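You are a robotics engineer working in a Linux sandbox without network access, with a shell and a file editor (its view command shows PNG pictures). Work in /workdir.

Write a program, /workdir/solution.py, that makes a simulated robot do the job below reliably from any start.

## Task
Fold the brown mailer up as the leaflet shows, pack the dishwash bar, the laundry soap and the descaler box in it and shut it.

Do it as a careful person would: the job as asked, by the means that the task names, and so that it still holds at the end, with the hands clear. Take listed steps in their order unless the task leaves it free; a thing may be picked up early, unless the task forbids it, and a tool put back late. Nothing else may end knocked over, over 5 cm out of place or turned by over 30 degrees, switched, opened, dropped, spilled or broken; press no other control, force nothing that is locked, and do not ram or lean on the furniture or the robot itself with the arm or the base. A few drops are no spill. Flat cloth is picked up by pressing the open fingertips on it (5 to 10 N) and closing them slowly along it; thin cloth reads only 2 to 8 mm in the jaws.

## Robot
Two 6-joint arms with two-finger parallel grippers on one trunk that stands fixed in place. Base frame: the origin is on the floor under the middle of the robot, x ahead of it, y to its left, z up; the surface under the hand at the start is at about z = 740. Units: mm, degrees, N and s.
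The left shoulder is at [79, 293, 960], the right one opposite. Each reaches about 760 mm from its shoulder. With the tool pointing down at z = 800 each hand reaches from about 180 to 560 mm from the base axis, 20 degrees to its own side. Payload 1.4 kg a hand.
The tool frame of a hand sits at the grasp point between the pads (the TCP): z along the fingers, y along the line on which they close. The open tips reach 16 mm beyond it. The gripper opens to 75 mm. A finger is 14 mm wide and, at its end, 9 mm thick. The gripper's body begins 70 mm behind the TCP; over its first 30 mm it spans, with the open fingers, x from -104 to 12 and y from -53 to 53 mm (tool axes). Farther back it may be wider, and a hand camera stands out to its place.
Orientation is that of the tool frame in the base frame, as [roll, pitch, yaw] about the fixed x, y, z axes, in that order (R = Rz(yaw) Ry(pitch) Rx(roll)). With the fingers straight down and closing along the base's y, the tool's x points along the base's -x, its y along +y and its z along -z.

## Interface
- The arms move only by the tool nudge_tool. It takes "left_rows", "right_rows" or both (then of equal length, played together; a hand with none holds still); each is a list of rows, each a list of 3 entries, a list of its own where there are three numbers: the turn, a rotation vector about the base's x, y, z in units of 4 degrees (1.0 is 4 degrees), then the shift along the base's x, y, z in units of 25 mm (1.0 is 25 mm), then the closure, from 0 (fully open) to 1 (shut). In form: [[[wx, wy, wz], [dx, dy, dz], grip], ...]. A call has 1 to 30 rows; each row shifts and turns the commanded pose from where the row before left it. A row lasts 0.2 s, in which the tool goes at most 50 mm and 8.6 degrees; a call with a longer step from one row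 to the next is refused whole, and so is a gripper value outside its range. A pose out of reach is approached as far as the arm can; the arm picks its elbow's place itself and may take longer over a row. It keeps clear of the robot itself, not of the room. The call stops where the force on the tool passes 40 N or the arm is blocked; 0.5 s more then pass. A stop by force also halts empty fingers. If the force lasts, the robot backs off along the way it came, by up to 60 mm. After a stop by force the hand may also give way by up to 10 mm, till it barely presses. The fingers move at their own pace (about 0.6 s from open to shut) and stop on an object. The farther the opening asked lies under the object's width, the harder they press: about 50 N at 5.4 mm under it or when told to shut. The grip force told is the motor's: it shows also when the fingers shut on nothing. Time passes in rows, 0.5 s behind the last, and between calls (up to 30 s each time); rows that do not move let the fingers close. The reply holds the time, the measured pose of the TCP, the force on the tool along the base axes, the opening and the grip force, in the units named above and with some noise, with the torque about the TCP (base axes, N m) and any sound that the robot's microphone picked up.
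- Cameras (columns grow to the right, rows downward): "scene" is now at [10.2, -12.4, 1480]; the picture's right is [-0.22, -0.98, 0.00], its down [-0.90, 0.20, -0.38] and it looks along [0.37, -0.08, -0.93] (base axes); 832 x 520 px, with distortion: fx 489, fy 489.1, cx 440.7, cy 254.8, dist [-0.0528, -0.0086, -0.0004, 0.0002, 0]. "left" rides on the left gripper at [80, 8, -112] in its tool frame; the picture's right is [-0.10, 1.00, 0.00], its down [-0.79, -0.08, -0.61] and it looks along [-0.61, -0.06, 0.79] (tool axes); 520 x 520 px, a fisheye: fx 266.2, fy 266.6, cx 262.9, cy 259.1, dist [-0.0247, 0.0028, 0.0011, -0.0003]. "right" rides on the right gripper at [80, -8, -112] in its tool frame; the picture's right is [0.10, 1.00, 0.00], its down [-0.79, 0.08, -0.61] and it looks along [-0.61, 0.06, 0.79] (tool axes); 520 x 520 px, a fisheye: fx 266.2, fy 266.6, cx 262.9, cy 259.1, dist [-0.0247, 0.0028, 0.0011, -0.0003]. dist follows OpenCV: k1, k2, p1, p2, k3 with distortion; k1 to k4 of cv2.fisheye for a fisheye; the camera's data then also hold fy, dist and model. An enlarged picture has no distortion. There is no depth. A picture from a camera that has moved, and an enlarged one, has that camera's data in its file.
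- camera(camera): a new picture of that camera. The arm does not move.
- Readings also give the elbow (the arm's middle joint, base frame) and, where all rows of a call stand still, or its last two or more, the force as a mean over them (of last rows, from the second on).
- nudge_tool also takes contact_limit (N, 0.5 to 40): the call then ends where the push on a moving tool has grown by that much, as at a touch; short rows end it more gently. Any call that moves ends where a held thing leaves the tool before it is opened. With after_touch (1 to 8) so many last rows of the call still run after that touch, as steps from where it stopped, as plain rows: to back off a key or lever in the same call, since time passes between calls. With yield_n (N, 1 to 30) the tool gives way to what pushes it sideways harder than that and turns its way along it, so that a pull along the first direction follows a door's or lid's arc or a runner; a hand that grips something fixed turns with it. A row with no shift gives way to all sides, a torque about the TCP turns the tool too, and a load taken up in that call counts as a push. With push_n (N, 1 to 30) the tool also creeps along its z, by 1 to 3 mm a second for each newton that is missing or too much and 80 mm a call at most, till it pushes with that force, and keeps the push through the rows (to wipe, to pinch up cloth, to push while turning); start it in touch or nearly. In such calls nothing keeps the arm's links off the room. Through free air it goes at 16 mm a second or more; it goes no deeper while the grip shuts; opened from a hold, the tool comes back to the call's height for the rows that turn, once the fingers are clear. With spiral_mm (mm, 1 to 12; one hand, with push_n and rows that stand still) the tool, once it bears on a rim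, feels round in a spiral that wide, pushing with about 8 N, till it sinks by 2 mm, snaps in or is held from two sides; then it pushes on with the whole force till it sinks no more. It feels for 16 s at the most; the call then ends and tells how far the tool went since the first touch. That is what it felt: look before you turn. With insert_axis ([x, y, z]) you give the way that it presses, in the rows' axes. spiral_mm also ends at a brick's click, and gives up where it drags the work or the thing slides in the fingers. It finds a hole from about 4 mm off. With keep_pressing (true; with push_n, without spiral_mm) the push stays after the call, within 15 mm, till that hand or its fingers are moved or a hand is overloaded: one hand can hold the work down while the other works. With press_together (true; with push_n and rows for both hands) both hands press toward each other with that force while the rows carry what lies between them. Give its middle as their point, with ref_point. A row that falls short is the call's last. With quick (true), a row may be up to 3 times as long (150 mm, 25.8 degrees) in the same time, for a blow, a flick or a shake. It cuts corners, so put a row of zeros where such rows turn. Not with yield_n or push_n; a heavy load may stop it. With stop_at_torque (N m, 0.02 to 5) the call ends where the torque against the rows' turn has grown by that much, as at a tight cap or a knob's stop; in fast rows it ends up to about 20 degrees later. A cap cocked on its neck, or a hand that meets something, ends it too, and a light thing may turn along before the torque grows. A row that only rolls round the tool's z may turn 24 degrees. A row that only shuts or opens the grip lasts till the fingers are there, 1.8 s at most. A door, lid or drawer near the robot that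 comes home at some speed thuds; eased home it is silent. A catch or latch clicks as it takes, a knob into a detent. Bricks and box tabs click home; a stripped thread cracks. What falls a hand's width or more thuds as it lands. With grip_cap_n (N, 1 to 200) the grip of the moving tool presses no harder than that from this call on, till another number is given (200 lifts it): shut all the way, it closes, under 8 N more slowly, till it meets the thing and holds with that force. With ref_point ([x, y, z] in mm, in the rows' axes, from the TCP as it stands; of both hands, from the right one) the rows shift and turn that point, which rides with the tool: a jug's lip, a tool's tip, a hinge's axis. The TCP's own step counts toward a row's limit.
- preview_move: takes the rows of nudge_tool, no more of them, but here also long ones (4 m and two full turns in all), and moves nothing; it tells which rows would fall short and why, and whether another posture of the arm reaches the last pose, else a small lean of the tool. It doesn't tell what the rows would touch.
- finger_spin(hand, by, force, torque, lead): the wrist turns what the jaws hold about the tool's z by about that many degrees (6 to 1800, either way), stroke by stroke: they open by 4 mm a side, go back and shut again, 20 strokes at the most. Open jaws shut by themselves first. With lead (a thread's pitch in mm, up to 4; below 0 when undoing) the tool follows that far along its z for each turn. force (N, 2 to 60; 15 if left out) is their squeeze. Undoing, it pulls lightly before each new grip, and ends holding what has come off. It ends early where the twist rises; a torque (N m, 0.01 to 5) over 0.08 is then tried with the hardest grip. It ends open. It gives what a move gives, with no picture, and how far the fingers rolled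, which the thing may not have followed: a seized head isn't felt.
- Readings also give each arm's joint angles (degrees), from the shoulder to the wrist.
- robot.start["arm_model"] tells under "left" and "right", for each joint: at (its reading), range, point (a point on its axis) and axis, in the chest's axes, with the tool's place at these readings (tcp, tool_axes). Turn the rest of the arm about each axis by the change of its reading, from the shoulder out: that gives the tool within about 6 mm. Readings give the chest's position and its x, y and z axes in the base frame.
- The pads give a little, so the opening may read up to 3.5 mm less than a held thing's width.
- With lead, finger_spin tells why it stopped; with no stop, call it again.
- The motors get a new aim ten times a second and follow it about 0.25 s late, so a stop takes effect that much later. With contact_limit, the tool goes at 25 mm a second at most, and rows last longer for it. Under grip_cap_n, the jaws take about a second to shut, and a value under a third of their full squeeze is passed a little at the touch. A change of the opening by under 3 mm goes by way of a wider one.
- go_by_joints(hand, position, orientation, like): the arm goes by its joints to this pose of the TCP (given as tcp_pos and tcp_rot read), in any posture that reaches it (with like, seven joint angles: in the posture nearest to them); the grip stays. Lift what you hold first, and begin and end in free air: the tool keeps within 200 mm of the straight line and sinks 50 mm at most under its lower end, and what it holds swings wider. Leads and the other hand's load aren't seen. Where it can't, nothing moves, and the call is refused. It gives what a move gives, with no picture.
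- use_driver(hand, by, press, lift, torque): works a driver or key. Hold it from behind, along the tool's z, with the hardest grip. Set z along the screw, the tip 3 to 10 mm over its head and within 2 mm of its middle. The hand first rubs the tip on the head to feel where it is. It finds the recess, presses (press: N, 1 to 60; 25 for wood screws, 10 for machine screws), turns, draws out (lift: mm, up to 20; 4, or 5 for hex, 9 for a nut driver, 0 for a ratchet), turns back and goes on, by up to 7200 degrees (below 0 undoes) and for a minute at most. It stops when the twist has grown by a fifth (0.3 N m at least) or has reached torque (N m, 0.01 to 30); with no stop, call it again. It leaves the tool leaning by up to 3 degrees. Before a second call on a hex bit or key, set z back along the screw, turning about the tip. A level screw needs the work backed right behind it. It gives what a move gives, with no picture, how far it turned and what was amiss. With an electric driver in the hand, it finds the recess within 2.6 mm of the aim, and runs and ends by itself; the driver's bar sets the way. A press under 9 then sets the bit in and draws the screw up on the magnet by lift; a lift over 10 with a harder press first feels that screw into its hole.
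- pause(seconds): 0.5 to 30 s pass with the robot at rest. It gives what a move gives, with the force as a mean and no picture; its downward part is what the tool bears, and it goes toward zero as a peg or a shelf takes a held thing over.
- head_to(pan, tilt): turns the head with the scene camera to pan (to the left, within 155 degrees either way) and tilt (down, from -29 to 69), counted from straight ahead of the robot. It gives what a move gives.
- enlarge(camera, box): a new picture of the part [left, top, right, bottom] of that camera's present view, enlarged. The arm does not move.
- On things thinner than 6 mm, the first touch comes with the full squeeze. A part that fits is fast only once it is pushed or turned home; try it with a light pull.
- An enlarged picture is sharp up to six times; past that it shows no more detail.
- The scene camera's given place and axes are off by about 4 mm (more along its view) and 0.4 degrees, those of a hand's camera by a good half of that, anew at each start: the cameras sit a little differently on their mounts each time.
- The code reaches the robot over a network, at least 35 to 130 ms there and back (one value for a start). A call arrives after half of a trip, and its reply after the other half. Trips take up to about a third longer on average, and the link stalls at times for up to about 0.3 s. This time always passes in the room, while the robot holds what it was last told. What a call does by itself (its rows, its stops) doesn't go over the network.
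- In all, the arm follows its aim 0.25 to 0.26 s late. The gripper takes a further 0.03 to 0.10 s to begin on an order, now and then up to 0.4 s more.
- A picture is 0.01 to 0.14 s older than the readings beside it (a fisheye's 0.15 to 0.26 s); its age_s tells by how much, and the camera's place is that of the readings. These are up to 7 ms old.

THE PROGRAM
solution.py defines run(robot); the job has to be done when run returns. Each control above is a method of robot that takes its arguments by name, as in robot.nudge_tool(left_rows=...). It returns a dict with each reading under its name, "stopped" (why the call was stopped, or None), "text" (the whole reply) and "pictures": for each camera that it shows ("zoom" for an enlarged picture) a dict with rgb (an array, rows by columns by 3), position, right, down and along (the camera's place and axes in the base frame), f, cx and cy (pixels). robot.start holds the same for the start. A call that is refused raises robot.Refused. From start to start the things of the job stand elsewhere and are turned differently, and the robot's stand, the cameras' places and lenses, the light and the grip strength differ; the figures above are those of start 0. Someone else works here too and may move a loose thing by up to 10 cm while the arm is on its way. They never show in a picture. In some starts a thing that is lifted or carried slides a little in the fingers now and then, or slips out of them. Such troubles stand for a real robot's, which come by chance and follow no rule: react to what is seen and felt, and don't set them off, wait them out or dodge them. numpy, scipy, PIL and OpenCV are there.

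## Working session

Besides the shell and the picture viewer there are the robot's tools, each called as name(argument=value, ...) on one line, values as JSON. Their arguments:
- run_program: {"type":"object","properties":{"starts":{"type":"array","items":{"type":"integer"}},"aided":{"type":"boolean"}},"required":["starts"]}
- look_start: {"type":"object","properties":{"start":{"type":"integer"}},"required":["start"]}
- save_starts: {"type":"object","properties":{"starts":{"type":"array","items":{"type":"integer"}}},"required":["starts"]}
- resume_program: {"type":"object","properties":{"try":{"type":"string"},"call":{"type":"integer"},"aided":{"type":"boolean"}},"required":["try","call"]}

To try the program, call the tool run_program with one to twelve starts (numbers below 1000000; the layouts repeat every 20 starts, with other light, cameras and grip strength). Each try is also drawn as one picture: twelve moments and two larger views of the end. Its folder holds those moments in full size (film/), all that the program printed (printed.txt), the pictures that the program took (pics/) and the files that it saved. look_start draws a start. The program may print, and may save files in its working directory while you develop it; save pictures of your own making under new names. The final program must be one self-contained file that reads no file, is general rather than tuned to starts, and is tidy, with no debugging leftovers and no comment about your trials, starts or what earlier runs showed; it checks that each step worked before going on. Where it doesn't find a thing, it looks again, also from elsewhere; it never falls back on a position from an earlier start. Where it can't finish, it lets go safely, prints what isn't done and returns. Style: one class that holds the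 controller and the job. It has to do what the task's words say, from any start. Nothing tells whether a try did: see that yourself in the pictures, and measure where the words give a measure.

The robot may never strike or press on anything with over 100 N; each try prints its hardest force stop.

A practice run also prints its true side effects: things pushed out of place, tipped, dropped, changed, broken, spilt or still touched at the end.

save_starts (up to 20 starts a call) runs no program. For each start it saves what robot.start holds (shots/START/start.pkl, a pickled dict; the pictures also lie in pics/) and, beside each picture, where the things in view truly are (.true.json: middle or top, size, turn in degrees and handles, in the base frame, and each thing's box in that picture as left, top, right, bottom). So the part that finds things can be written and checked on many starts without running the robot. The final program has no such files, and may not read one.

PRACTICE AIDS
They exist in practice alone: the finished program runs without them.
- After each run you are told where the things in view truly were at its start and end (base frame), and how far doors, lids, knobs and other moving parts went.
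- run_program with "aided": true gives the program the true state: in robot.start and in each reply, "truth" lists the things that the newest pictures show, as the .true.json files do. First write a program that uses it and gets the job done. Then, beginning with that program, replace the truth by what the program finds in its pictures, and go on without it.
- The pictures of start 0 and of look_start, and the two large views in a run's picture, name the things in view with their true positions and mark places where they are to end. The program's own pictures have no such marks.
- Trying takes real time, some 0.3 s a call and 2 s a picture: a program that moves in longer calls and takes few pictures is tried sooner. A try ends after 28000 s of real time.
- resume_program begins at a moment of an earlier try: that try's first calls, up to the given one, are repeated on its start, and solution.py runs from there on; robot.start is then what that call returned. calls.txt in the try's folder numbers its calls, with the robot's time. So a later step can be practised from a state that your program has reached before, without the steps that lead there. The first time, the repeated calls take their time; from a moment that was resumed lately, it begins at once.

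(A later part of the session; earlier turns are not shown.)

```bash
cd /workdir && cat -n src/a_geom.py
```

```text
     1	"""Folds a roll-end mailer, packs three products in it and shuts it.
     2	
     3	Lengths are in mm and angles in degrees. The mailer's frame has its origin on the table under
     4	the middle of the floor panel, x to the right, y toward the lid and z up.
     5	"""
     6	import re
     7	from collections import namedtuple
     8	from functools import partial
     9	
    10	import cv2
    11	import numpy as np
    12	from scipy.ndimage import map_coordinates
    13	from scipy.spatial.transform import Rotation
    14	
    15	HANDS = ("left", "right")
    16	SIDE = {"left": -1, "right": 1}
    17	OTHER = {"left": "right", "right": "left"}
    18	TABLE_Z = 740.0
    19	CREASING_PLACE = (315.0, -58.0)               # x and yaw of the blank while its wings and back wall are folded
    20	WORK_PLACE = (368.0, -98.0)                   # x and yaw at which the hands reach the front wall and the sides
    21	PACKING_PLACE = (352.0, -88.0, -112.0)        # x, y and yaw of the box while it is packed and shut
    22	TIP = np.array([0.0, 0.0, 16.0])             # end of the fingers in the tool frame
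    23	TIP_CORNER = np.array([6.5, 0.0, 14.0])      # the corner of it that the hand's camera sees
    24	JOINTS = [0, 1, 3, 4, 5, 6]                  # the entries of a joint reading that move
    25	STIFFNESS = np.array([340, 400, 400, 14, 14, 13.0])   # of the joints, N m / rad
    26	UP = np.array([0.0, 0.0, 1.0])
    27	SLOTS = (56, -64)                            # how far right and left a product is lowered into the box
    28	FINGER_ROOM = 13.0                           # the gap that a finger needs between two products
    29	# Each product's length and width, and the colour channel that rules its pack.
    30	PRODUCTS = {"dishwash bar": (75, 48, 1), "laundry soap": (80, 45, 2), "descaler box": (70, 50, 0)}
    31	RULING = ((1, 1.9, 1.9), (1.2, 1, 1.55), (1.75, 1.15, 1))   # by how much it exceeds red, green and blue
    32	
    33	# A point on a hand's way. Without a grip the fingers keep theirs; the force is what the tips exert.
    34	Way = namedtuple("Way", "tips axes grip force", defaults=(None, None))
    35	
    36	
    37	def turn(axis, degrees):
    38	    """Rotation matrix about an axis."""
    39	    x, y, z = np.asarray(axis, float) / np.linalg.norm(axis)
    40	    k = np.array([[0, -z, y], [z, 0, -x], [-y, x, 0]])
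    41	    a = np.radians(degrees)
    42	    return np.eye(3) + np.sin(a) * k + (1 - np.cos(a)) * k @ k
    43	
    44	
    45	def turn_vector(matrix):
    46	    """Rotation vector of a matrix, in degrees."""
    47	    return Rotation.from_matrix(matrix).as_rotvec(degrees=True)
    48	
    49	
    50	def turn_by(vector):
    51	    return Rotation.from_rotvec(vector, degrees=True).as_matrix()
    52	
    53	
    54	def heading(degrees):
    55	    a = np.radians(degrees)
    56	    return np.array([np.cos(a), np.sin(a), 0.0])
    57	
    58	
    59	def attitude(spin=0.0, lean=0.0, toward=90.0):
    60	    """Tool axes: fingers down, the camera toward -y turned by spin, the tips leading by lean."""
    61	    return (turn(heading(toward - 90), lean) @ turn(UP, spin + 90) @ np.diag([-1.0, 1, -1]))
    62	
    63	
    64	def pad_way(point, axes, facing, opening, force=None):
    65	    """The Way that puts the tip of the pad that faces a direction at a point."""
    66	    across = axes[:, 1] * np.sign(axes[:, 1] @ facing)
    67	    return Way(point + across * opening / 2, axes, 1 - opening / 75, force)
    68	
    69	
    70	def swing(out, up, degrees):
    71	    """The direction of a flap that is folded so far from out toward up, and that of its motion."""
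    72	    cos, sin, _ = heading(degrees)
    73	    return cos * out + sin * up, cos * up - sin * out
    74	
    75	
    76	def blank_panels():
    77	    """The die cut: name -> (parent, point on the crease, outward direction, outline)."""
    78	    corner = [(70 + 22 * np.cos(a), 292.5 + 22 * np.sin(a)) for a in np.linspace(0, np.pi / 2, 5)]
    79	    panels = {
    80	        "floor": (None, None, None, [(-108.2, -66.5), (108.2, -66.5), (108.2, 66.5), (-108.2, 66.5)]),
    81	        "front": ("floor", (0, -66.5), (0, -1),
    82	                  [(-105, -66.5), (-105, -128.8), (-11, -128.8), (-7.8, -121), (0, -117.8),
    83	                   (7.8, -121), (11, -128.8), (105, -128.8), (105, -66.5)]),
    84	        "back": ("floor", (0, 66.5), (0, 1), [(-105, 66.5), (105, 66.5), (105, 129.5), (-105, 129.5)]),
    85	        "lid": ("back", (0, 129.5), (0, 1), [(-97, 129.5), (97, 129.5), (97, 258.5), (-97, 258.5)]),
    86	        "tuck": ("lid", (0, 258.5), (0, 1),
    87	                 [(92, 258.5)] + corner + [(-x, y) for x, y in corner[::-1]] + [(-92, 258.5)]),
    88	    }
    89	    ear = [(105, 69.5), (163, 69.5), (167, 73), (167, 110.5), (142, 123.5), (105, 127)]
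    90	    wing = [(97, 250), (150, 232), (150, 185), (141, 169), (132, 156), (123, 145), (115, 138),
    91	            (107, 133.5), (97, 131)]
    92	    inner = [(177.8, 63.5), (238.5, 60.5), (238.5, 48), (241.5, 47), (241.5, 22), (238.5, 21)]
    93	    for hand, s in SIDE.items():
    94	        for name, parent, crease, outline in (
    95	                ("back ear", "back", 105, ear),
    96	                ("front ear", "front", 105, [(x, -y) for x, y in ear]),
    97	                ("wing", "lid", 97, wing),
    98	                ("outer", "floor", 108.2, [(108.2, -67.5), (171.3, -67.5), (171.3, 67.5), (108.2, 67.5)]),
    99	                ("top", f"{hand} outer", 171.3, [(171.3, -63.5), (177.8, -63.5), (177.8, 63.5), (171.3, 63.5)]),
   100	                ("inner", f"{hand} top", 177.8, inner + [(x, -y) for x, y in inner[::-1]])):
   101	            panels[f"{hand} {name}"] = (parent, (s * crease, 0), (s, 0), [(s * x, y) for x, y in outline])
   102	    return panels
   103	
   104	
   105	def rim_of(outline, step=5.0):
   106	    """An outline as a fine polygon, with sample points on it and their anticlockwise tangents."""
   107	    a = np.c_[np.array(outline, float), np.zeros(len(outline))]
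   108	    b = np.roll(a, -1, 0)
   109	    sense = np.sign(np.cross(a, b)[:, 2].sum())
   110	    polygon, points, tangents = [], [], []
   111	    for p, q in zip(a, b):
   112	        length = np.linalg.norm(q - p)
   113	        n = max(1, round(length / step))
   114	        polygon += [p + (q - p) * k / n for k in range(n)]
   115	        if length > 7:
   116	            points += [p + (q - p) * (k + 0.5) / n for k in range(n)]
   117	            tangents += [sense * (q - p) / length] * n
   118	    return np.array(polygon), np.array(points).reshape(-1, 3), np.array(tangents).reshape(-1, 3)
   119	
   120	
   121	PANELS = blank_panels()
   122	RIMS = {name: rim_of(panel[3]) for name, panel in PANELS.items()}
   123	DIE = np.full((700, 700), -1.0)              # the number of the panel at each mm of the flat die cut
   124	for number, (rim, _, _) in enumerate(RIMS.values()):
   125	    cv2.fillPoly(DIE, [np.round(rim[:, :2] + 350).astype(np.int32)], number)
   126	
   127	
   128	def panel_at(points):
   129	    u, v = np.clip(np.nan_to_num(points[:, :2]) + 350.5, 0, 699).astype(int).T
   130	    return DIE[v, u]
   131	
   132	
   133	def panel_frames(angles):
   134	    """For each panel, the turn and shift from the flat die cut into the mailer's frame."""
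   135	    frames = {"floor": (np.eye(3), 1.5 * UP)}
   136	    for name, (parent, crease, out, _) in list(PANELS.items())[1:]:
   137	        fold = turn([out[1], -out[0], 0], angles.get(name, 0.0))
   138	        crease = np.array([*crease, 0.0])
   139	        axes, origin = frames[parent]
   140	        frames[name] = (axes @ fold, origin + axes @ (crease - fold @ crease))
   141	    return frames
   142	
   143	
   144	def hinge(name, at, angles):
   145	    """A point on a panel's crease, that far along it, the panel's direction when flat, and its inside."""
   146	    parent, crease, out, _ = PANELS[name]
   147	    axes, origin = panel_frames(angles)[parent]
   148	    return axes @ (np.array([*crease, 0.0]) + at * np.abs([out[1], out[0], 0])) + origin, axes @ [*out, 0], axes[:, 2]
   149	
   150	
   151	def hangs_on(name, ancestor):
   152	    return name is not None and (name == ancestor or hangs_on(PANELS[name][0], ancestor))
   153	
   154	
   155	def project(view, points):
   156	    """Pixels of points that are given in the base frame."""
   157	    x, y, z = np.moveaxis((np.asarray(points) - view["position"]) @ view["axes"], -1, 0)
   158	    k = view.get("dist")
   159	    if view.get("model") == "fisheye":
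   160	        r = np.hypot(x, y) + 1e-9
   161	        a = np.arctan2(r, z)
   162	        scale = a * (1 + k[0] * a**2 + k[1] * a**4 + k[2] * a**6 + k[3] * a**8) / r
   163	        x, y = x * scale, y * scale
   164	    else:
   165	        x, y = x / z, y / z
   166	        if k is not None:
   167	            r2 = np.minimum(x * x + y * y, 2.0)
   168	            scale = 1 + k[0] * r2 + k[1] * r2**2 + k[4] * r2**3
   169	            x, y = (x * scale + 2 * k[2] * x * y + k[3] * (r2 + 2 * x * x),
   170	                    y * scale + k[2] * (r2 + 2 * y * y) + 2 * k[3] * x * y)
   171	    return np.stack([view["cx"] + view["f"] * x, view["cy"] + view.get("fy", view["f"]) * y], -1)
   172	
   173	
   174	def rays(view, pixels):
   175	    """Unit directions in the base frame through these pixels."""
   176	    pixels = np.asarray(pixels, float).reshape(-1, 1, 2)
   177	    matrix = np.array([[view["f"], 0, view["cx"]], [0, view.get("fy", view["f"]), view["cy"]], [0, 0, 1]])
   178	    undistort = cv2.fisheye.undistortPoints if view.get("model") == "fisheye" else cv2.undistortPoints
   179	    xy = undistort(pixels, matrix, np.array(view.get("dist", np.zeros(5)), float))[:, 0]
   180	    d = np.c_[xy, np.ones(len(xy))] @ view["axes"].T
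   181	    return d / np.linalg.norm(d, axis=1)[:, None]
   182	
   183	
   184	def sample(image, pixels):
   185	    return map_coordinates(image, [pixels[..., 1], pixels[..., 0]], order=1, mode="nearest")
   186	
   187	
   188	def as_view(picture):
   189	    """A picture with its camera's axes as a matrix and the maps in which edges are looked for."""
   190	    view = {k: v for k, v in picture.items() if v is not None}
   191	    view["position"] = np.array(picture["position"], float)
   192	    view["axes"] = Rotation.from_matrix(
   193	        np.array([picture["right"], picture["down"], picture["along"]], float).T).as_matrix()
   194	    smooth = cv2.GaussianBlur(np.asarray(picture["rgb"], np.float32), (0, 0), 0.7) + 4
   195	    view["light"] = smooth.mean(2)
   196	    view["brown"] = np.log(smooth[..., 0] / smooth[..., 2])
   197	    view["red"] = np.log(smooth[..., 0] / smooth[..., 1])
   198	    view["busy"] = cv2.GaussianBlur(np.hypot(*np.gradient(np.log(view["light"]))), (0, 0), 1.2)
   199	    shade = view["light"] / np.percentile(view["light"], 80)
   200	    view["black"] = 1.0 * ((shade < 0.3) & (view["brown"] < 0.5))
   201	    view["grey"] = 1.0 * ((shade < 0.62) & (view["brown"] < 0.17))
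   202	    return view
   203	
   204	
   205	def card_behind(frames, eye, points):
   206	    """How far behind each point, seen from the eye, the nearest card lies; all in the mailer's frame."""
   207	    nearest = np.full(len(points), np.inf)
   208	    for number, (axes, origin) in enumerate(frames.values()):
   209	        start, ray = (eye - origin) @ axes, (points - eye) @ axes
   210	        share = -start[2] / np.where(np.abs(ray[:, 2]) > 1e-6, ray[:, 2], 1e-6)
   211	        hit = (share > 0) & (panel_at(start + share[:, None] * ray) == number)
   212	        nearest[hit] = np.minimum(nearest, share)[hit]
   213	    return (nearest - 1) * np.linalg.norm(points - eye, axis=1)
   214	
   215	
   216	def enclosed(name, angles):
   217	    """Whether a panel has gone out of sight, inside a rolled wall or the shut box."""
   218	    if name.endswith("ear"):
   219	        return angles.get(f"{name.split()[0]} inner", 0) > 80
   220	    return name.endswith(("wing", "tuck")) and angles.get("lid", 0) > 82
   221	
   222	
   223	def visible_edges(view, pose, angles):
   224	    """Points on the edges of the mailer that this view would show.
   225	
   226	    Gives their places in the base frame, their outward normals in the picture, their panels, and
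   227	    which of them lie on the mailer's outline rather than before more card.
   228	    """
   229	    frames, eye = panel_frames(angles), (view["position"] - pose[1]) @ pose[0]
   230	    parts = []
   231	    for name, (axes, origin) in frames.items():
   232	        if enclosed(name, angles):
   233	            continue
   234	        parent, crease, out, _ = PANELS[name]
   235	        _, rim, along = RIMS[name]
   236	        folded = (np.abs((rim[:, :2] - crease) @ out) < 0.1) & (abs(angles.get(name, 0)) > 40) if parent else False
   237	        parts.append((rim @ axes.T + origin, along @ axes.T, np.tile(axes[:, 2], (len(rim), 1)),
   238	                      [name] * len(rim), np.broadcast_to(folded, len(rim))))
   239	    points, tangents, normals, names, folded = map(np.concatenate, zip(*parts))
   240	    distance = np.linalg.norm(points - eye, axis=1)[:, None]
   241	    out = np.cross(tangents, points - eye) / distance
   242	    slant = np.linalg.norm(out, axis=1)[:, None] + 1e-9
   243	    out *= np.sign((out * np.cross(tangents, normals)).sum(1))[:, None] / slant
   244	    outer = points + 1.5 * normals * np.sign((out * normals).sum(1))[:, None]
   245	    behind = np.min([card_behind(frames, eye, outer + out * pixels * distance / view["f"]) for pixels in (3, 6)], 0)
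   246	    free = np.isinf(behind)
   247	    shown = (free | (behind > 14) | folded) & (card_behind(frames, eye, points) > -5) & (slant[:, 0] > 0.3)
   248	    points = np.where(free[:, None], outer, points) @ pose[0].T + pose[1]
   249	    pixels = project(view, points)
   250	    along = project(view, points + tangents @ pose[0].T) - pixels
   251	    across = np.c_[along[:, 1], -along[:, 0]] / (np.linalg.norm(along, axis=1)[:, None] + 1e-9)
   252	    across *= np.sign(((project(view, points + out @ pose[0].T) - pixels) * across).sum(1))[:, None]
   253	    shown &= ((pixels > 8) & (pixels < np.array(view["light"].shape[::-1]) - 9)).all(1)
   254	    return points[shown], across[shown], names[shown], free[shown]
   255	
   256	
   257	def inner_edges(view, pixels, normals, reach):
   258	    """How far along each normal an edge with card on both sides lies, and whether one does within reach."""
   259	    steps = np.arange(-reach - 5, reach + 5.1, 0.5)
   260	    line = pixels[:, None] + normals[:, None] * steps[None, :, None]
   261	    along = np.c_[normals[:, 1], -normals[:, 0]][:, None]
   262	    busy = sum(sample(view["busy"], line + shift * along) for shift in (-2.5, 0, 2.5)) / 3
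   263	    card = sample(view["brown"], line) > 0.7 * np.median(sample(view["brown"], pixels))
   264	    at = np.arange(10, len(steps) - 10)
   265	    ridge = busy[:, at] - np.maximum(busy[:, at - 8], busy[:, at + 8])
   266	    ridge = np.where(card[:, at - 10] & card[:, at + 10] & (busy[:, at] >= np.maximum(busy[:, at - 1], busy[:, at + 1])), ridge, 0)
   267	    best = (np.minimum(ridge, 0.05) * (1 - 0.3 * np.abs(steps[at]) / reach)).argmax(1)
   268	    return steps[at[best]], ridge[np.arange(len(line)), best] > 0.014
   269	
   270	
   271	def card_edges(view, pixels, normals, reach):
   272	    """How far along each normal the card ends, and whether it does so within reach."""
   273	    steps = np.arange(-reach - 4, reach + 4.1, 0.5)
   274	    line = pixels[:, None] + normals[:, None] * steps[None, :, None]
   275	    brown, red, light, black = (sample(view[key], line) for key in ("brown", "red", "light", "black"))
   276	    total = np.c_[np.zeros(len(line)), np.cumsum(brown, 1)]
   277	    at = np.arange(8, len(steps) - 8)
   278	    drop = (total[:, at] - total[:, at - 6] - total[:, at + 7] + total[:, at + 1]) / 6
   279	    plain = (light[:, at + 6] > 0.4 * light[:, at - 6]) & (black[:, at - 6] + black[:, at + 6] < 0.5)
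   280	    drop = np.where(plain & (brown[:, at + 6] > -0.15) & (red[:, at - 6] < 0.8 * brown[:, at - 6]), drop, 0)
   281	    best = (np.minimum(drop, 0.5) * (1 - 0.3 * np.abs(steps[at]) / reach)).argmax(1)
   282	    row, column = np.arange(len(line))[:, None], at[best][:, None]
   283	    inside = brown[row, column - np.arange(5, 8)].mean(1, keepdims=True)
   284	    outside = brown[row, column + np.arange(5, 8)].mean(1, keepdims=True)
   285	    share = np.clip((brown[row, column + np.arange(-4, 5)] - outside) / np.maximum(inside - outside, 0.05), 0, 1)
   286	    least = np.clip(0.24 * inside[:, 0], 0.075, 0.13)
   287	    return steps[at[best]] + (share.sum(1) - 4.5) / 2, drop[row[:, 0], best] > least
   288	
   289	
   290	def fit_outline(view, pose, angles, pivot, spread, loose, reaches):
   291	    """Fits the mailer's outline to a view.
   292	
   293	    The unknowns are a shift and a turn about the pivot, with the prior covariance spread, and
   294	    the creases in loose (name -> standard deviation).
   295	    """
   296	    prior = np.diag(np.r_[np.zeros(6), [1 / s**2 for s in loose.values()]])
   297	    prior[:6, :6] = np.linalg.inv(spread)
   298	    x = np.zeros(len(prior))
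   299	    fit = {"found": 0, "share": 0.0}
   300	    for reach in reaches:
   301	        rotation = turn_by(x[3:6])
   302	        now = (rotation @ pose[0], rotation @ (pose[1] - pivot) + pivot + x[:3])
   303	        bent = {**angles, **{name: angles.get(name, 0) + a for name, a in zip(loose, x[6:])}}
   304	        points, normals, names, free = visible_edges(view, now, bent)
   305	        pixels = project(view, points)
   306	        lit = sum(sample(view[key], pixels + off * normals) for key, off in (("black", 4), ("black", -4), ("grey", -4))) < 0.5
   307	        if lit.sum() < 12:
   308	            return {"found": 0, "share": 0.0}
   309	        offset, seen = np.where(free, card_edges(view, pixels, normals, reach), inner_edges(view, pixels, normals, reach))
   310	        tolerance = np.where(free, 1, 1.7)
   311	        slope = np.stack([((project(view, points + 0.1 * e) - pixels) * normals).sum(1) * 10 for e in np.eye(3)], 1)
   312	        columns = [slope, np.radians(np.cross(points - pivot - x[:3], slope))]
   313	        frames = panel_frames(bent)
   314	        for name in loose:
   315	            _, crease, out, _ = PANELS[name]
   316	            axes, origin = now[0] @ frames[name][0], now[0] @ frames[name][1] + now[1]
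   317	            sweep = np.cross(axes @ [out[1], -out[0], 0], points - origin - axes @ [*crease, 0])
   318	            moved = np.isin(names, [n for n in PANELS if hangs_on(n, name)])
   319	            columns.append(np.radians((sweep * slope).sum(1) * moved)[:, None])
   320	        jacobian, step = np.hstack(columns), np.zeros(len(x))
   321	        for k in range(1, 7):
   322	            miss = jacobian @ step - offset
   323	            weight = 0.25 * seen / tolerance**2 / (1 + (miss / np.maximum(0.8 * tolerance, reach * 0.62**k))**2)**2
   324	            information = jacobian.T @ (jacobian * weight[:, None]) + prior
   325	            step -= np.linalg.solve(information, jacobian.T @ (weight * miss) + prior @ (x + step))
   326	        x += step
   327	        good = (seen > 0) & (np.abs(jacobian @ step - offset) < 1.5 * tolerance)
   328	        fit = {"pose": now, "angles": bent, "change": x[:6], "spread": np.linalg.inv(information)[:6, :6],
   329	               "found": int(good.sum()), "share": np.average(good, weights=lit * np.where(free, 1, 0.25)),
   330	               "names": names, "good": good, "lit": lit, "pixels": pixels + normals * offset[:, None]}
   331	    return fit
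   332	
   333	
   334	def search_outline(view, pose, angles, span, twist):
   335	    """The place on the table, within span and twist of a pose, that suits a view best."""
   336	    points, normals, _, free = visible_edges(view, pose, angles)
   337	    points, normals = points[free], normals[free]
   338	    rim = (points - pose[1]) @ pose[0]
   339	    ahead = rays(view, project(view, points) + 8 * normals) - rays(view, project(view, points))
   340	    ahead = ahead / np.linalg.norm(ahead, axis=1)[:, None] @ pose[0]
   341	    keep = slice(None, None, max(1, len(rim) // 120))
   342	    rim, ahead = rim[keep], ahead[keep]
   343	    usable = (view["light"] > 0.3 * np.percentile(view["light"], 80)) & (view["brown"] > 0) & (view["red"] < 0.6)
   344	    brown = cv2.GaussianBlur(np.clip(view["brown"], 0, 1.2), (0, 0), 1.5)
   345	    size = np.array(brown.shape[::-1])
   346	
   347	    def at(image, places):
   348	        u, v = np.moveaxis(np.clip(np.round(project(view, places)).astype(int), 0, size - 1), -1, 0)
   349	        return image[v, u]
   350	
   351	    best = pose
   352	    for step, margin in ((16, 14), (5, 6)):
   353	        grid = np.arange(-span, span + 1, step)
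   354	        shifts = np.array([(x, y, 0) for x in grid for y in grid])[:, None] + best[1]
   355	        trials = []
   356	        for angle in np.arange(-twist, twist + 0.1, step / 4):
   357	            axes = turn(UP, angle) @ best[0]
   358	            inside, outside = (shifts + (rim + s * margin * ahead) @ axes.T for s in (-1, 1))
   359	            drop = np.clip(at(brown, inside) - at(brown, outside), -0.25, 0.25)
   360	            score = (drop * (at(usable, inside) & at(usable, outside))).mean(1)
   361	            trials.append((score.max(), axes, shifts[score.argmax(), 0]))
   362	        best = max(trials, key=lambda trial: trial[0])[1:]
   363	        span, twist = 15, 5
   364	    return best
   365	
   366	
   367	def fingertip_pixel(view, place, direction):
   368	    """The pixel of the dark fingertip that is expected at a place, or None."""
   369	    centre = project(view, place)
   370	    along = project(view, place + direction) - centre
   371	    along /= np.linalg.norm(along)
   372	    across = np.array([-along[1], along[0]])
   373	    scale = view["f"] / np.linalg.norm(place - view["position"])
   374	    steps = np.arange(-10, 10, 0.1) * scale
   375	    patch = sample(np.asarray(view["rgb"], np.float32).max(2),
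   376	                   centre + steps[:, None, None] * along + steps[None, :, None] * across)
   377	    dark, bright = np.percentile(patch[:15], 8), np.median(patch[-40:])
   378	    count, labels = cv2.connectedComponents((patch < (dark + bright) / 2).astype(np.uint8))
   379	    if count < 2 or bright < 1.8 * dark or not labels[0].any():
   380	        return None
   381	    finger = labels == np.bincount(labels[0][labels[0] > 0]).argmax()
   382	    end = np.flatnonzero(finger.sum(1) >= 6).max()
   383	    columns = np.nonzero(finger[max(end - 10, 0):end + 1])[1]
   384	    if end > len(steps) - 10 or np.ptp(columns) > 45:
   385	        return None
   386	    return centre + steps[end] * along + steps[columns].mean() * across
   387	
   388	
   389	def find_product(view, name, centre, span, height=TABLE_Z + 12):
   390	    """A product's middle and the heading of its long side, looked for within span of a place."""
   391	    length, width, channel = PRODUCTS[name]
   392	    steps = np.arange(-span, span + 1.0)
   393	    x, y = np.meshgrid(centre[0] + steps, centre[1] + steps)
   394	    pixels = project(view, np.stack([x, y, np.full_like(x, height)], -1)).astype(np.float32)
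   395	    top = cv2.remap(np.asarray(view["rgb"]), pixels[..., 0], pixels[..., 1], cv2.INTER_LINEAR)
   396	    top = cv2.GaussianBlur(top.astype(np.float32), (0, 0), 1.0) + 4
   397	    mask = (top[..., [channel]] >= top * RULING[channel]).all(2).astype(np.uint8)
   398	    mask = cv2.morphologyEx(mask, cv2.MORPH_OPEN, np.ones((3, 3)))
   399	    mask = cv2.morphologyEx(mask, cv2.MORPH_CLOSE, cv2.getStructuringElement(cv2.MORPH_ELLIPSE, (27, 27)))
   400	    best, least = None, 22.0
   401	    for contour in cv2.findContours(mask, cv2.RETR_EXTERNAL, cv2.CHAIN_APPROX_SIMPLE)[0]:
   402	        (u, v), (a, b), angle = cv2.minAreaRect(contour)
   403	        miss = np.hypot(max(a, b) - length - 2, min(a, b) - width - 2)
   404	        if miss < least and cv2.contourArea(cv2.convexHull(contour)) > 0.8 * a * b:
   405	            best, least = (np.array([centre[0] + u - span, centre[1] + v - span, height]), angle + 90 * (a < b)), miss
   406	    return best
   407	
   408	
```

```bash
cd /workdir && cat -n src/b_ctrl.py
```

```text
     1	class MailerPacker:
     2	    """Controller and job.
     3	
     4	    One Kalman filter holds the joint offsets of both arms, the scene camera's error and the
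     5	    mailer's place. Each hand works in the mailer's frame as its own camera saw that last.
     6	    """
     7	
     8	    SLOT = {"left": slice(0, 6), "right": slice(6, 12), "scene": slice(12, 18), "mailer": slice(18, 21)}
     9	
    10	    def __init__(self, robot):
    11	        self.robot = robot
    12	        self.reading = robot.start
    13	        self.chest = np.array(robot.start["chest position"], float)
    14	        self.state = np.zeros(21)
    15	        self.covariance = np.diag(np.array([2.0] * 12 + [4, 4, 6, 0.4, 0.4, 0.4] + [50, 50, 20])**2)
    16	        self.angles, self.settled = {}, set()
    17	        self.products, self.carried = {}, None
    18	        self.clicks = 0
    19	        self.aim = {hand: self.read_pose(hand) for hand in HANDS}
    20	        self.grip = {hand: 0.0 for hand in HANDS}
    21	        self.frame, self.mount = {}, {}
    22	        self.tip_shift = {hand: np.zeros(3) for hand in HANDS}
    23	        for hand in HANDS:
    24	            view, (axes, place) = as_view(robot.start["pictures"][hand]), self.aim[hand]
    25	            self.mount[hand] = (axes.T @ view["axes"], axes.T @ (view["position"] - place))
    26	
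    27	    # Kinematics. A pose is (axes, place); "read" poses are the motors', the others are true.
    28	
    29	    def read_pose(self, hand):
    30	        return (Rotation.from_euler("xyz", self.reading[f"{hand}_tcp_rot"], degrees=True).as_matrix(),
    31	                np.array(self.reading[f"{hand}_tcp_pos"], float))
    32	
    33	    def forward(self, hand, joints):
    34	        """The tool's pose at these joint angles, and the Jacobian of its tips (per degree)."""
    35	        model = self.robot.start["arm_model"][hand]
    36	        axes, shift, points, directions = np.eye(3), self.chest, [], []
    37	        for index, angle in zip(JOINTS, joints):
    38	            point, axis = np.array(model["point"][index]), model["axis"][index]
    39	            points.append(axes @ point + shift)
    40	            directions.append(axes @ axis)
    41	            rotation = turn(axis, angle - model["at"][index])
    42	            axes, shift = axes @ rotation, shift + axes @ (point - rotation @ point)
    43	        pose = (axes @ np.array(model["tool_axes"]).T, axes @ model["tcp"] + shift)
    44	        lever = pose[1] + pose[0] @ TIP - np.array(points)
    45	        return pose, np.vstack([np.radians(np.cross(directions, lever)).T, np.array(directions).T])
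    46	
    47	    def inverse(self, hand, pose, margin=0.0, offsets=0.0):
    48	        """Joint angles for a pose, kept that far inside their ranges, and how far they miss it."""
    49	        low, high = np.array(self.robot.start["arm_model"][hand]["range"], float)[JOINTS].T + offsets
    50	        joints = np.array(self.reading[f"{hand}_joint angles"], float)[JOINTS]
    51	        joints[2] = max(joints[2], 45)
    52	        weight = np.array([1, 1, 1, 3.5, 3.5, 3.5])
    53	        for _ in range(40):
    54	            (axes, place), jacobian = self.forward(hand, joints)
    55	            miss = weight * np.r_[pose[1] + pose[0] @ TIP - place - axes @ TIP, turn_vector(pose[0] @ axes.T)]
    56	            if np.linalg.norm(miss) < 0.03:
    57	                break
    58	            jacobian = jacobian * weight[:, None]
    59	            step = np.linalg.solve(jacobian.T @ jacobian + 0.01 * np.eye(6), jacobian.T @ miss)
    60	            joints = joints + step * min(1, 30 / np.abs(step).max())
    61	            joints[5] = (joints[5] + 180) % 360 - 180
    62	            joints[:5] = np.clip(joints, low + margin, high - margin)[:5]
    63	        return joints, np.linalg.norm(miss) + max(0, abs(joints[5]) - high[5] + margin)
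    64	
    65	    def offset_pose(self, hand, pose, sense, force=None):
    66	        """A read pose made true (sense 1), or the aim for a true pose and a force on the tips (-1)."""
    67	        joints, _ = self.inverse(hand, pose)
    68	        (axes, place), jacobian = self.forward(hand, joints)
    69	        joints = joints + sense * self.state[self.SLOT[hand]]
    70	        if force is not None:
    71	            joints += np.degrees(np.degrees(jacobian[:3].T @ force) / 1000 / STIFFNESS)
    72	        (new_axes, new_place), _ = self.forward(hand, joints)
    73	        return Rotation.from_matrix(new_axes @ axes.T @ pose[0]).as_matrix(), pose[1] + new_place - place
    74	
    75	    def mailer_pose(self):
    76	        x, y, yaw = self.state[self.SLOT["mailer"]]
    77	        return turn(UP, yaw), np.array([x, y, TABLE_Z])
    78	
    79	    def to_base(self, hand, tips, axes):
    80	        """The tool's pose in the base frame for its tips' place and axes in the mailer's frame."""
    81	        frame_axes, origin = self.frame.get(hand) or self.mailer_pose()
    82	        return frame_axes @ axes, frame_axes @ (np.asarray(tips, float) - axes @ TIP) + origin
    83	
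    84	    def where(self, hand, pose=None):
    85	        """The place of the fingertips and the tool's axes in the mailer's frame."""
    86	        frame_axes, origin = self.frame.get(hand) or self.mailer_pose()
    87	        axes, place = self.offset_pose(hand, pose or self.read_pose(hand), 1)
    88	        return frame_axes.T @ (place + axes @ TIP - origin), frame_axes.T @ axes
    89	
    90	    def aimed(self, hand):
    91	        """Where the fingertips would be in the mailer's frame if nothing held them back."""
    92	        return self.where(hand, self.aim[hand])[0]
    93	
    94	    def lag(self, hand):
    95	        return self.where(hand)[0] - self.aimed(hand)
    96	
    97	    def reaches(self, hand, tips, axes):
    98	        joints, miss = self.inverse(hand, self.to_base(hand, tips, axes), margin=6, offsets=self.state[self.SLOT[hand]])
    99	        return miss < 0.5 and joints[2] - self.state[self.SLOT[hand]][2] > 36
   100	
   101	    def from_shoulder(self, hand, tips):
   102	        frame_axes, origin = self.frame.get(hand) or self.mailer_pose()
   103	        return tips - frame_axes.T @ (self.robot.start["arm_model"][hand]["point"][0] + self.chest - origin)
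   104	
   105	    def lean_for(self, hand, ways, along=None):
   106	        """The least lean, away from the shoulder or along a line, with which a hand reaches all these Ways."""
   107	        outward = self.from_shoulder(hand, np.mean([way[0] for way in ways], 0))
   108	        if along is not None:
   109	            outward = along * np.sign(along @ outward)
   110	        for degrees in range(0, 55, 5):
   111	            lean = turn(np.cross(outward, UP), degrees)
   112	            if all(self.reaches(hand, way[0], lean @ way[1]) for way in ways):
   113	                return lean
   114	        raise RuntimeError(f"the {hand} hand does not reach its work")
   115	
   116	    def leaning(self, hand, places, axes, along=None):
   117	        return self.lean_for(hand, [(place, axes) for place in places], along) @ axes
   118	
   119	    # Motion
   120	
   121	    def send(self, poses, step=45.0, restarts=4, moving=None, **options):
   122	        """Plays read poses (hand -> list of (axes, place, grip)) as rows; False if that is stopped.
   123	
   124	        The way is taken up again where the robot halts only because card has slid out of the jaws,
   125	        or because of a jolt on the hand that holds the mailer down.
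   126	        """
   127	        rows, stages, moving = {hand: [] for hand in poses}, [], moving or list(poses)
   128	        for index, stage in enumerate(zip(*poses.values())):
   129	            legs = {}
   130	            for hand, (axes, place, grip) in zip(poses, stage):
   131	                legs[hand] = (turn_vector(axes @ self.aim[hand][0].T), place - self.aim[hand][1], self.grip[hand], grip)
   132	                self.aim[hand], self.grip[hand] = (axes, place), grip
   133	            n = max(max(np.linalg.norm(w) / min(8.0, step / 3), np.linalg.norm(d) / step) for w, d, _, _ in legs.values())
   134	            n = max(1, int(np.ceil(n)))
   135	            stages += [index] * n
   136	            for hand, (w, d, old, new) in legs.items():
   137	                rows[hand] += [[(w / 4 / n).tolist(), (d / 25 / n).tolist(), float(old + (new - old) * (k + 1) / n)]
   138	                               for k in range(n)]
   139	        for first in range(0, len(stages), 30):
   140	            self.reading = self.robot.nudge_tool(
   141	                **{f"{hand}_rows": rows[hand][first:first + 30] for hand in rows}, **options)
   142	            self.clicks += self.reading["text"].count("click")
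   143	            if self.reading["stopped"]:
   144	                resting = {hand: [(*self.aim[hand], self.grip[hand])] for hand in HANDS if hand not in poses}
   145	                self.aim = {hand: self.read_pose(hand) for hand in HANDS}
   146	                halt = re.search(r"row (\d+) \((\w+) hand\)", self.reading["stopped"])
   147	                if not (halt and restarts and (halt[2] not in moving or "left the tool" in self.reading["stopped"])):
   148	                    return False
   149	                row = first + int(halt[1]) - 1
   150	                self.grip.update({hand: rows[hand][row][2] for hand in rows})
   151	                ahead = {hand: [(*self.aim[hand], self.grip[hand])] + poses[hand][stages[row]:] for hand in poses}
   152	                stay = {hand: pose * (stages[-1] - stages[row] + 2) for hand, pose in resting.items()}
   153	                return self.send({**ahead, **stay}, min(step, 20), restarts - 1, moving, **options)
   154	            short = [hand for hand in rows if f"{hand} hand out of reach" in self.reading["text"]]
   155	            if short:
   156	                self.aim.update({hand: self.read_pose(hand) for hand in short})
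   157	                return False
   158	        return True
   159	
   160	    def move(self, paths, step=45.0, **options):
   161	        """Moves hands together along paths of Way points in the mailer's frame."""
   162	        poses = {}
   163	        for hand, path in paths.items():
   164	            poses[hand], grip = [], self.grip[hand]
   165	            for way in (Way(*point) for point in path):
   166	                grip = grip if way.grip is None else way.grip
   167	                push = None if way.force is None else self.mailer_pose()[0] @ way.force
   168	                poses[hand].append((*self.offset_pose(hand, self.to_base(hand, way.tips, way.axes), -1, push), grip))
   169	        return self.send(poses, step, **options)
   170	
   171	    def go(self, hand, *path, **options):
   172	        """Moves one hand, and gives the job up if it does not get through."""
   173	        if not self.move({hand: path}, **options):
   174	            raise RuntimeError(f"the {hand} hand was stopped on its way")
   175	
   176	    def go_both(self, paths, **options):
   177	        if not self.move(paths, **options):
   178	            raise RuntimeError("the hands were stopped on their way")
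   179	
   180	    def follow(self, hand, ways, together=1, step=25, near=9.0, counted=(1, 1, 0)):
   181	        """Moves along Ways, so many at a time, and makes up for what the soft joints fall short."""
   182	        extra = np.zeros(3)
   183	        for first in range(0, len(ways), together):
   184	            part = ways[first:first + together]
   185	            for _ in range(3):
   186	                self.go(hand, *(way._replace(tips=way.tips + extra) for way in part), step=step)
   187	                miss = (part[-1].tips - self.where(hand)[0]) * counted; self.note('follow %s' % miss.round(), hand)
   188	                extra, part = np.clip(extra + 0.6 * miss, -18, 18), part[-1:]
   189	                if np.linalg.norm(miss) < near:
   190	                    break
   191	            if np.linalg.norm(miss) > max(near, 7):
   192	                raise RuntimeError(f"the {hand} hand is held back")
   193	
   194	    def press(self, hand, force, seconds=1.0, direction=-UP):
   195	        """Has the robot push with this force for a while, and works out how far its aim has crept."""
   196	        axis = self.mailer_pose()[0] @ direction / np.linalg.norm(direction)
   197	        rows = [[[0, 0, 0], [0, 0, 0], self.grip[hand]]] * round(5 * seconds)
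   198	        self.reading = self.robot.nudge_tool(**{f"{hand}_rows": rows}, push_n=force, insert_axis=axis.tolist())
   199	        if self.reading["stopped"]:
   200	            self.aim = {hand: self.read_pose(hand) for hand in HANDS}
   201	            raise RuntimeError(f"the {hand} hand was stopped while it pressed")
   202	        joints = self.inverse(hand, self.read_pose(hand))[0]
   203	        along = np.linalg.solve(self.forward(hand, joints)[1], np.r_[axis, 0, 0, 0])
   204	        stiffness = along * STIFFNESS * np.radians(1)**2 * 1000
   205	        creep = (force - stiffness @ (self.inverse(hand, self.aim[hand])[0] - joints)) / (stiffness @ along)
   206	        self.aim[hand] = (self.aim[hand][0], self.aim[hand][1] + creep * axis); self.note('press %.1f'%creep, hand)
   207	
   208	    def touch_down(self, hand, place, axes, depth=15.0):
   209	        """Lowers the tips onto the surface expected at a place; gives the height at which they rest."""
   210	        pose = self.to_base(hand, place, axes)
   211	        give = (self.offset_pose(hand, pose, 0, UP)[1] - pose[1])[2]
   212	        step = float(np.clip(14 * give, 1.5, 4.0))
   213	        free = self.reading[f"{hand}_contact_force"][2]
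   214	        for aim in np.arange(min(2.5, 5 - 2 * step), -depth, -step):
   215	            self.go(hand, (np.asarray(place) + aim * UP, axes), step=12)
   216	            height = self.where(hand)[0][2]
   217	            if height > place[2] + aim + 2.2 or self.reading[f"{hand}_contact_force"][2] > free + 6:
   218	                return height
   219	        return place[2]
   220	
   221	    def rise(self, hand, height):
   222	        """Takes a hand straight up into free air, where it is known to stand at its aim."""
   223	        tips, axes = self.where(hand)
   224	        if tips[2] < height - 5:
   225	            tips[2] = height
   226	            self.go(hand, (tips, self.leaning(hand, [tips], axes)))
   227	        if np.linalg.norm(self.lag(hand)) > 3:
   228	            self.aim[hand] = self.read_pose(hand)
   229	
   230	    def travel(self, hand, tips, axes, grip=None, height=110):
   231	        """Takes a hand to a place over the work, turning it the way that its joints can."""
   232	        self.rise(hand, height)
   233	        here, end = self.where(hand)[0], np.array([*tips[:2], max(tips[2], height)])
   234	        high = self.leaning(hand, [end], axes) if tips[2] < height else axes
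   235	        first, last = (self.inverse(hand, pose)[0] for pose in (self.read_pose(hand), self.to_base(hand, end, high)))
   236	        frame_axes = (self.frame.get(hand) or self.mailer_pose())[0]
   237	        turned = [(here + f * (end - here), frame_axes.T @ self.forward(hand, first + f * (last - first))[0][0], grip)
   238	                  for f in (0.33, 0.67) if np.abs(last - first).max() > 50]
   239	        self.go(hand, *turned, (end, high, grip), *([(tips, axes)] if tips[2] < height else []))
   240	
   241	    # Sight
   242	
   243	    def view_of(self, camera, picture=None):
   244	        """A picture with its camera's true pose, a pivot, and how the filter's state moves it."""
   245	        view = as_view(picture or self.robot.camera(camera=camera)["pictures"][camera])
   246	        if camera == "scene":
   247	            error = self.state[self.SLOT["scene"]]
   248	            view["position"] = view["position"] + error[:3]
   249	            view["axes"] = turn_by(error[3:]) @ view["axes"]
   250	            view["pivot"], view["jacobian"] = view["position"], np.eye(6)
   251	            return view
   252	        mount_axes, mount_place = self.mount[camera]
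   253	        axes = view["axes"] @ mount_axes.T
   254	        view["read"] = (axes, view["position"] - axes @ mount_place)
   255	        axes, place = self.offset_pose(camera, view["read"], 1)
   256	        view["tool"] = (axes, place)
   257	        view["axes"], view["position"] = axes @ mount_axes, place + axes @ (mount_place - self.tip_shift[camera])
   258	        view["pivot"] = place + axes @ TIP
   259	        view["jacobian"] = self.forward(camera, self.inverse(camera, view["read"])[0])[1]
   260	        return view
   261	
   262	    def enlarged(self, camera, view, points, border):
   263	        """An enlarged view that takes in these points of the base frame."""
   264	        pixels = project(view, points)
   265	        size = np.array(view["light"].shape[::-1])
   266	        middle = (pixels.min(0) + pixels.max(0)) / 2
   267	        half = size * min(0.5, ((np.ptp(pixels, axis=0) / 2 + border) / size).max())
   268	        middle = np.clip(middle, half, size - half)
   269	        box = [int(v) for v in (*(middle - half), *(middle + half))]
   270	        return self.robot.enlarge(camera=camera, box=box)["pictures"]["zoom"]
   271	
   272	    def absorb(self, camera, view, slack, loose=None, others=()):
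   273	        """Fits the mailer to a view and updates the filter.
   274	
   275	        Slack is how far it may have slid, loose how far creases may have turned, and others
   276	        lists further sets of crease angles that are taken if they fit clearly better.
   277	        """
   278	        pose = self.mailer_pose()
   279	        covariance = self.covariance.copy()
   280	        covariance[self.SLOT["mailer"], self.SLOT["mailer"]] += np.diag([slack, slack, slack / 3])**2
   281	        effect = np.zeros((6, 21))
   282	        effect[:, self.SLOT[camera]] = -view["jacobian"]
   283	        effect[:, self.SLOT["mailer"]] = np.array(
   284	            [[1, 0, 0, 0, 0, 0], [0, 1, 0, 0, 0, 0], [*np.radians(np.cross(UP, view["pivot"] - pose[1])), *UP]]).T
   285	        own = [0.3] * 3 + [0.05] * 3 if camera == "scene" else [1.8] * 3 + [0.35] * 3
   286	        spread = effect @ covariance @ effect.T + np.diag(own)**2
   287	        loose = {**{name: 2.5 for name, angle in self.angles.items() if angle}, **(loose or {})}
   288	        loose = {name: deviation for name, deviation in loose.items() if name not in self.settled}
   289	        fits = []
   290	        for other in ({}, *others):
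   291	            for reaches in ((12, 8, 5, 3, 3, 3), (36, 26, 18, 12, 8, 5, 3, 3)):
   292	                fit = fit_outline(view, pose, {**self.angles, **other}, view["pivot"], spread, loose, reaches)
   293	                fits.append((fit["found"] * fit["share"] * (0.96 if other else 1), fit))
   294	                if fit["share"] > 0.85:
   295	                    break
   296	        best = max(fits, key=lambda scored: scored[0])[1]
   297	        if best["found"] < 35 or best["share"] < 0.5:
   298	            return None
   299	        gain = covariance @ effect.T @ np.linalg.inv(spread)
   300	        self.state = self.state + gain @ best["change"]
   301	        self.covariance = covariance + gain @ (best["spread"] - spread) @ gain.T
   302	        lid, self.angles, self.frame = self.angles.get("lid", 0.0), best["angles"], {}
   303	        if camera == "scene" and not any("lid" in other for other in others):
   304	            self.angles["lid"] = lid      # its far edge may lie before the leaflet's brown drawings
   305	        if camera != "scene":
   306	            axes, place = self.offset_pose(camera, view["read"], 1)
   307	            rotation = axes @ view["tool"][0].T
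   308	            self.frame[camera] = (rotation @ best["pose"][0], rotation @ (best["pose"][1] - view["tool"][1]) + place)
   309	        return best
   310	
   311	    def survey(self, span=130, twist=40, loose=None, others=()):
   312	        """Searches the scene camera's picture for the mailer."""
   313	        view = self.view_of("scene")
   314	        axes, origin = search_outline(view, self.mailer_pose(), self.angles, span, twist)
   315	        before = self.state.copy()
   316	        self.state[self.SLOT["mailer"]] = [*origin[:2], np.degrees(np.arctan2(axes[1, 0], axes[0, 0]))]
   317	        fit = self.absorb("scene", view, 15, loose, others)
   318	        if fit is None:
   319	            self.state = before
   320	        return view if fit else None
   321	
   322	    def inspect(self, *others):
   323	        """Measures all creases with both hands out of the way; others are states that may have come about."""
   324	        self.park(*HANDS)
   325	        loose = {name: 7.0 for angles in (self.angles, *others) for name, angle in angles.items() if angle}
   326	        view = self.view_of("scene")
   327	        for slack, enough in ((15, 0.7), (5, 0.5)):
   328	            axes, origin = self.mailer_pose()
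   329	            rim = np.vstack([RIMS[name][0] @ a.T + o for angles in ({}, self.angles)
   330	                             for name, (a, o) in panel_frames(angles).items()])
   331	            close = self.view_of("scene", self.enlarged("scene", view, rim @ axes.T + origin, 18))
   332	            fit = self.absorb("scene", close, slack, loose, others)
   333	            if fit and fit["share"] > enough:
   334	                return
   335	            self.survey(loose=loose, others=others)
   336	        raise RuntimeError("the mailer is not seen as it should be")
   337	
   338	    def look(self, hand, slack=4.0, loose=None, others=()):
   339	        """Finds the mailer with a hand's camera, if need be with the scene camera's help.
   340	
   341	        False if only the scene camera finds it.
   342	        """
   343	        place = self.mailer_pose()[1]
   344	        fit = self.absorb(hand, self.view_of(hand), slack, loose, others)
   345	        if fit is None:
   346	            if not self.survey(loose=loose):
   347	                raise RuntimeError("the mailer is not seen as it should be")
   348	            fit = self.absorb(hand, self.view_of(hand), 10, loose, others)
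   349	        if np.linalg.norm(self.mailer_pose()[1] - place) > 15 + 2.5 * slack:
   350	            raise RuntimeError("the mailer has moved")
   351	        return fit is not None
   352	
   353	    def inspect_lid(self):
   354	        """Measures the raised lid from the side, since the scene camera looks along its swing."""
   355	        others = [{"lid": lid, "tuck": tuck} for lid, tuck in ((94, 86), (77, 98), (55, 75), (35, 70), (15, 68), (-5, 68), (-5, 0))]
   356	        for hand in HANDS[::-1]:
   357	            self.park(OTHER[hand])
   358	            s = SIDE[hand]
   359	            self.travel(hand, np.array([200 * s, 40, 225.0]), attitude(90 * s, 35, 90 + 90 * s), 0.0, 225)
   360	            seen = self.look(hand, 60, {"lid": 8, "tuck": 8}, others)
   361	            if seen and self.angles["lid"] > 69:      # a small gap shows only from low down
   362	                self.travel(hand, np.array([185 * s, 0, 115.0]), attitude(90 * s, 15, 90 + 90 * s))
   363	                seen = self.look(hand, 4, {"lid": 6}, others[:2])
   364	            self.park(hand)
   365	            if seen:
   366	                return
   367	        raise RuntimeError("the lid is not seen")
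   368	
   369	    def find_fingertips(self, hand, view):
   370	        """Measures where the open fingertips are in the hand's camera; False if they don't show."""
   371	        axes, place = view["tool"]
   372	        corners = [place + axes @ (TIP_CORNER + [0, y, 0]) for y in (-38, 38)]
   373	        close = as_view(self.enlarged(hand, view, corners, 26))
   374	        axes, place = view["read"]
   375	        pixels = [fingertip_pixel(close, place + axes @ (TIP_CORNER + [0, y, 0]), axes[:, 2]) for y in (-38, 38)]
   376	        if any(pixel is None for pixel in pixels):
   377	            return False
   378	        a, b = rays(close, pixels) @ axes
   379	        middle = (a + b) / np.linalg.norm(a + b)
   380	        shift = self.mount[hand][1] + middle * 38 / np.tan(np.arccos(a @ b) / 2) - TIP_CORNER
   381	        if np.linalg.norm(shift) > 12:
   382	            return False
   383	        self.tip_shift[hand] = shift
   384	        return True
   385	
```

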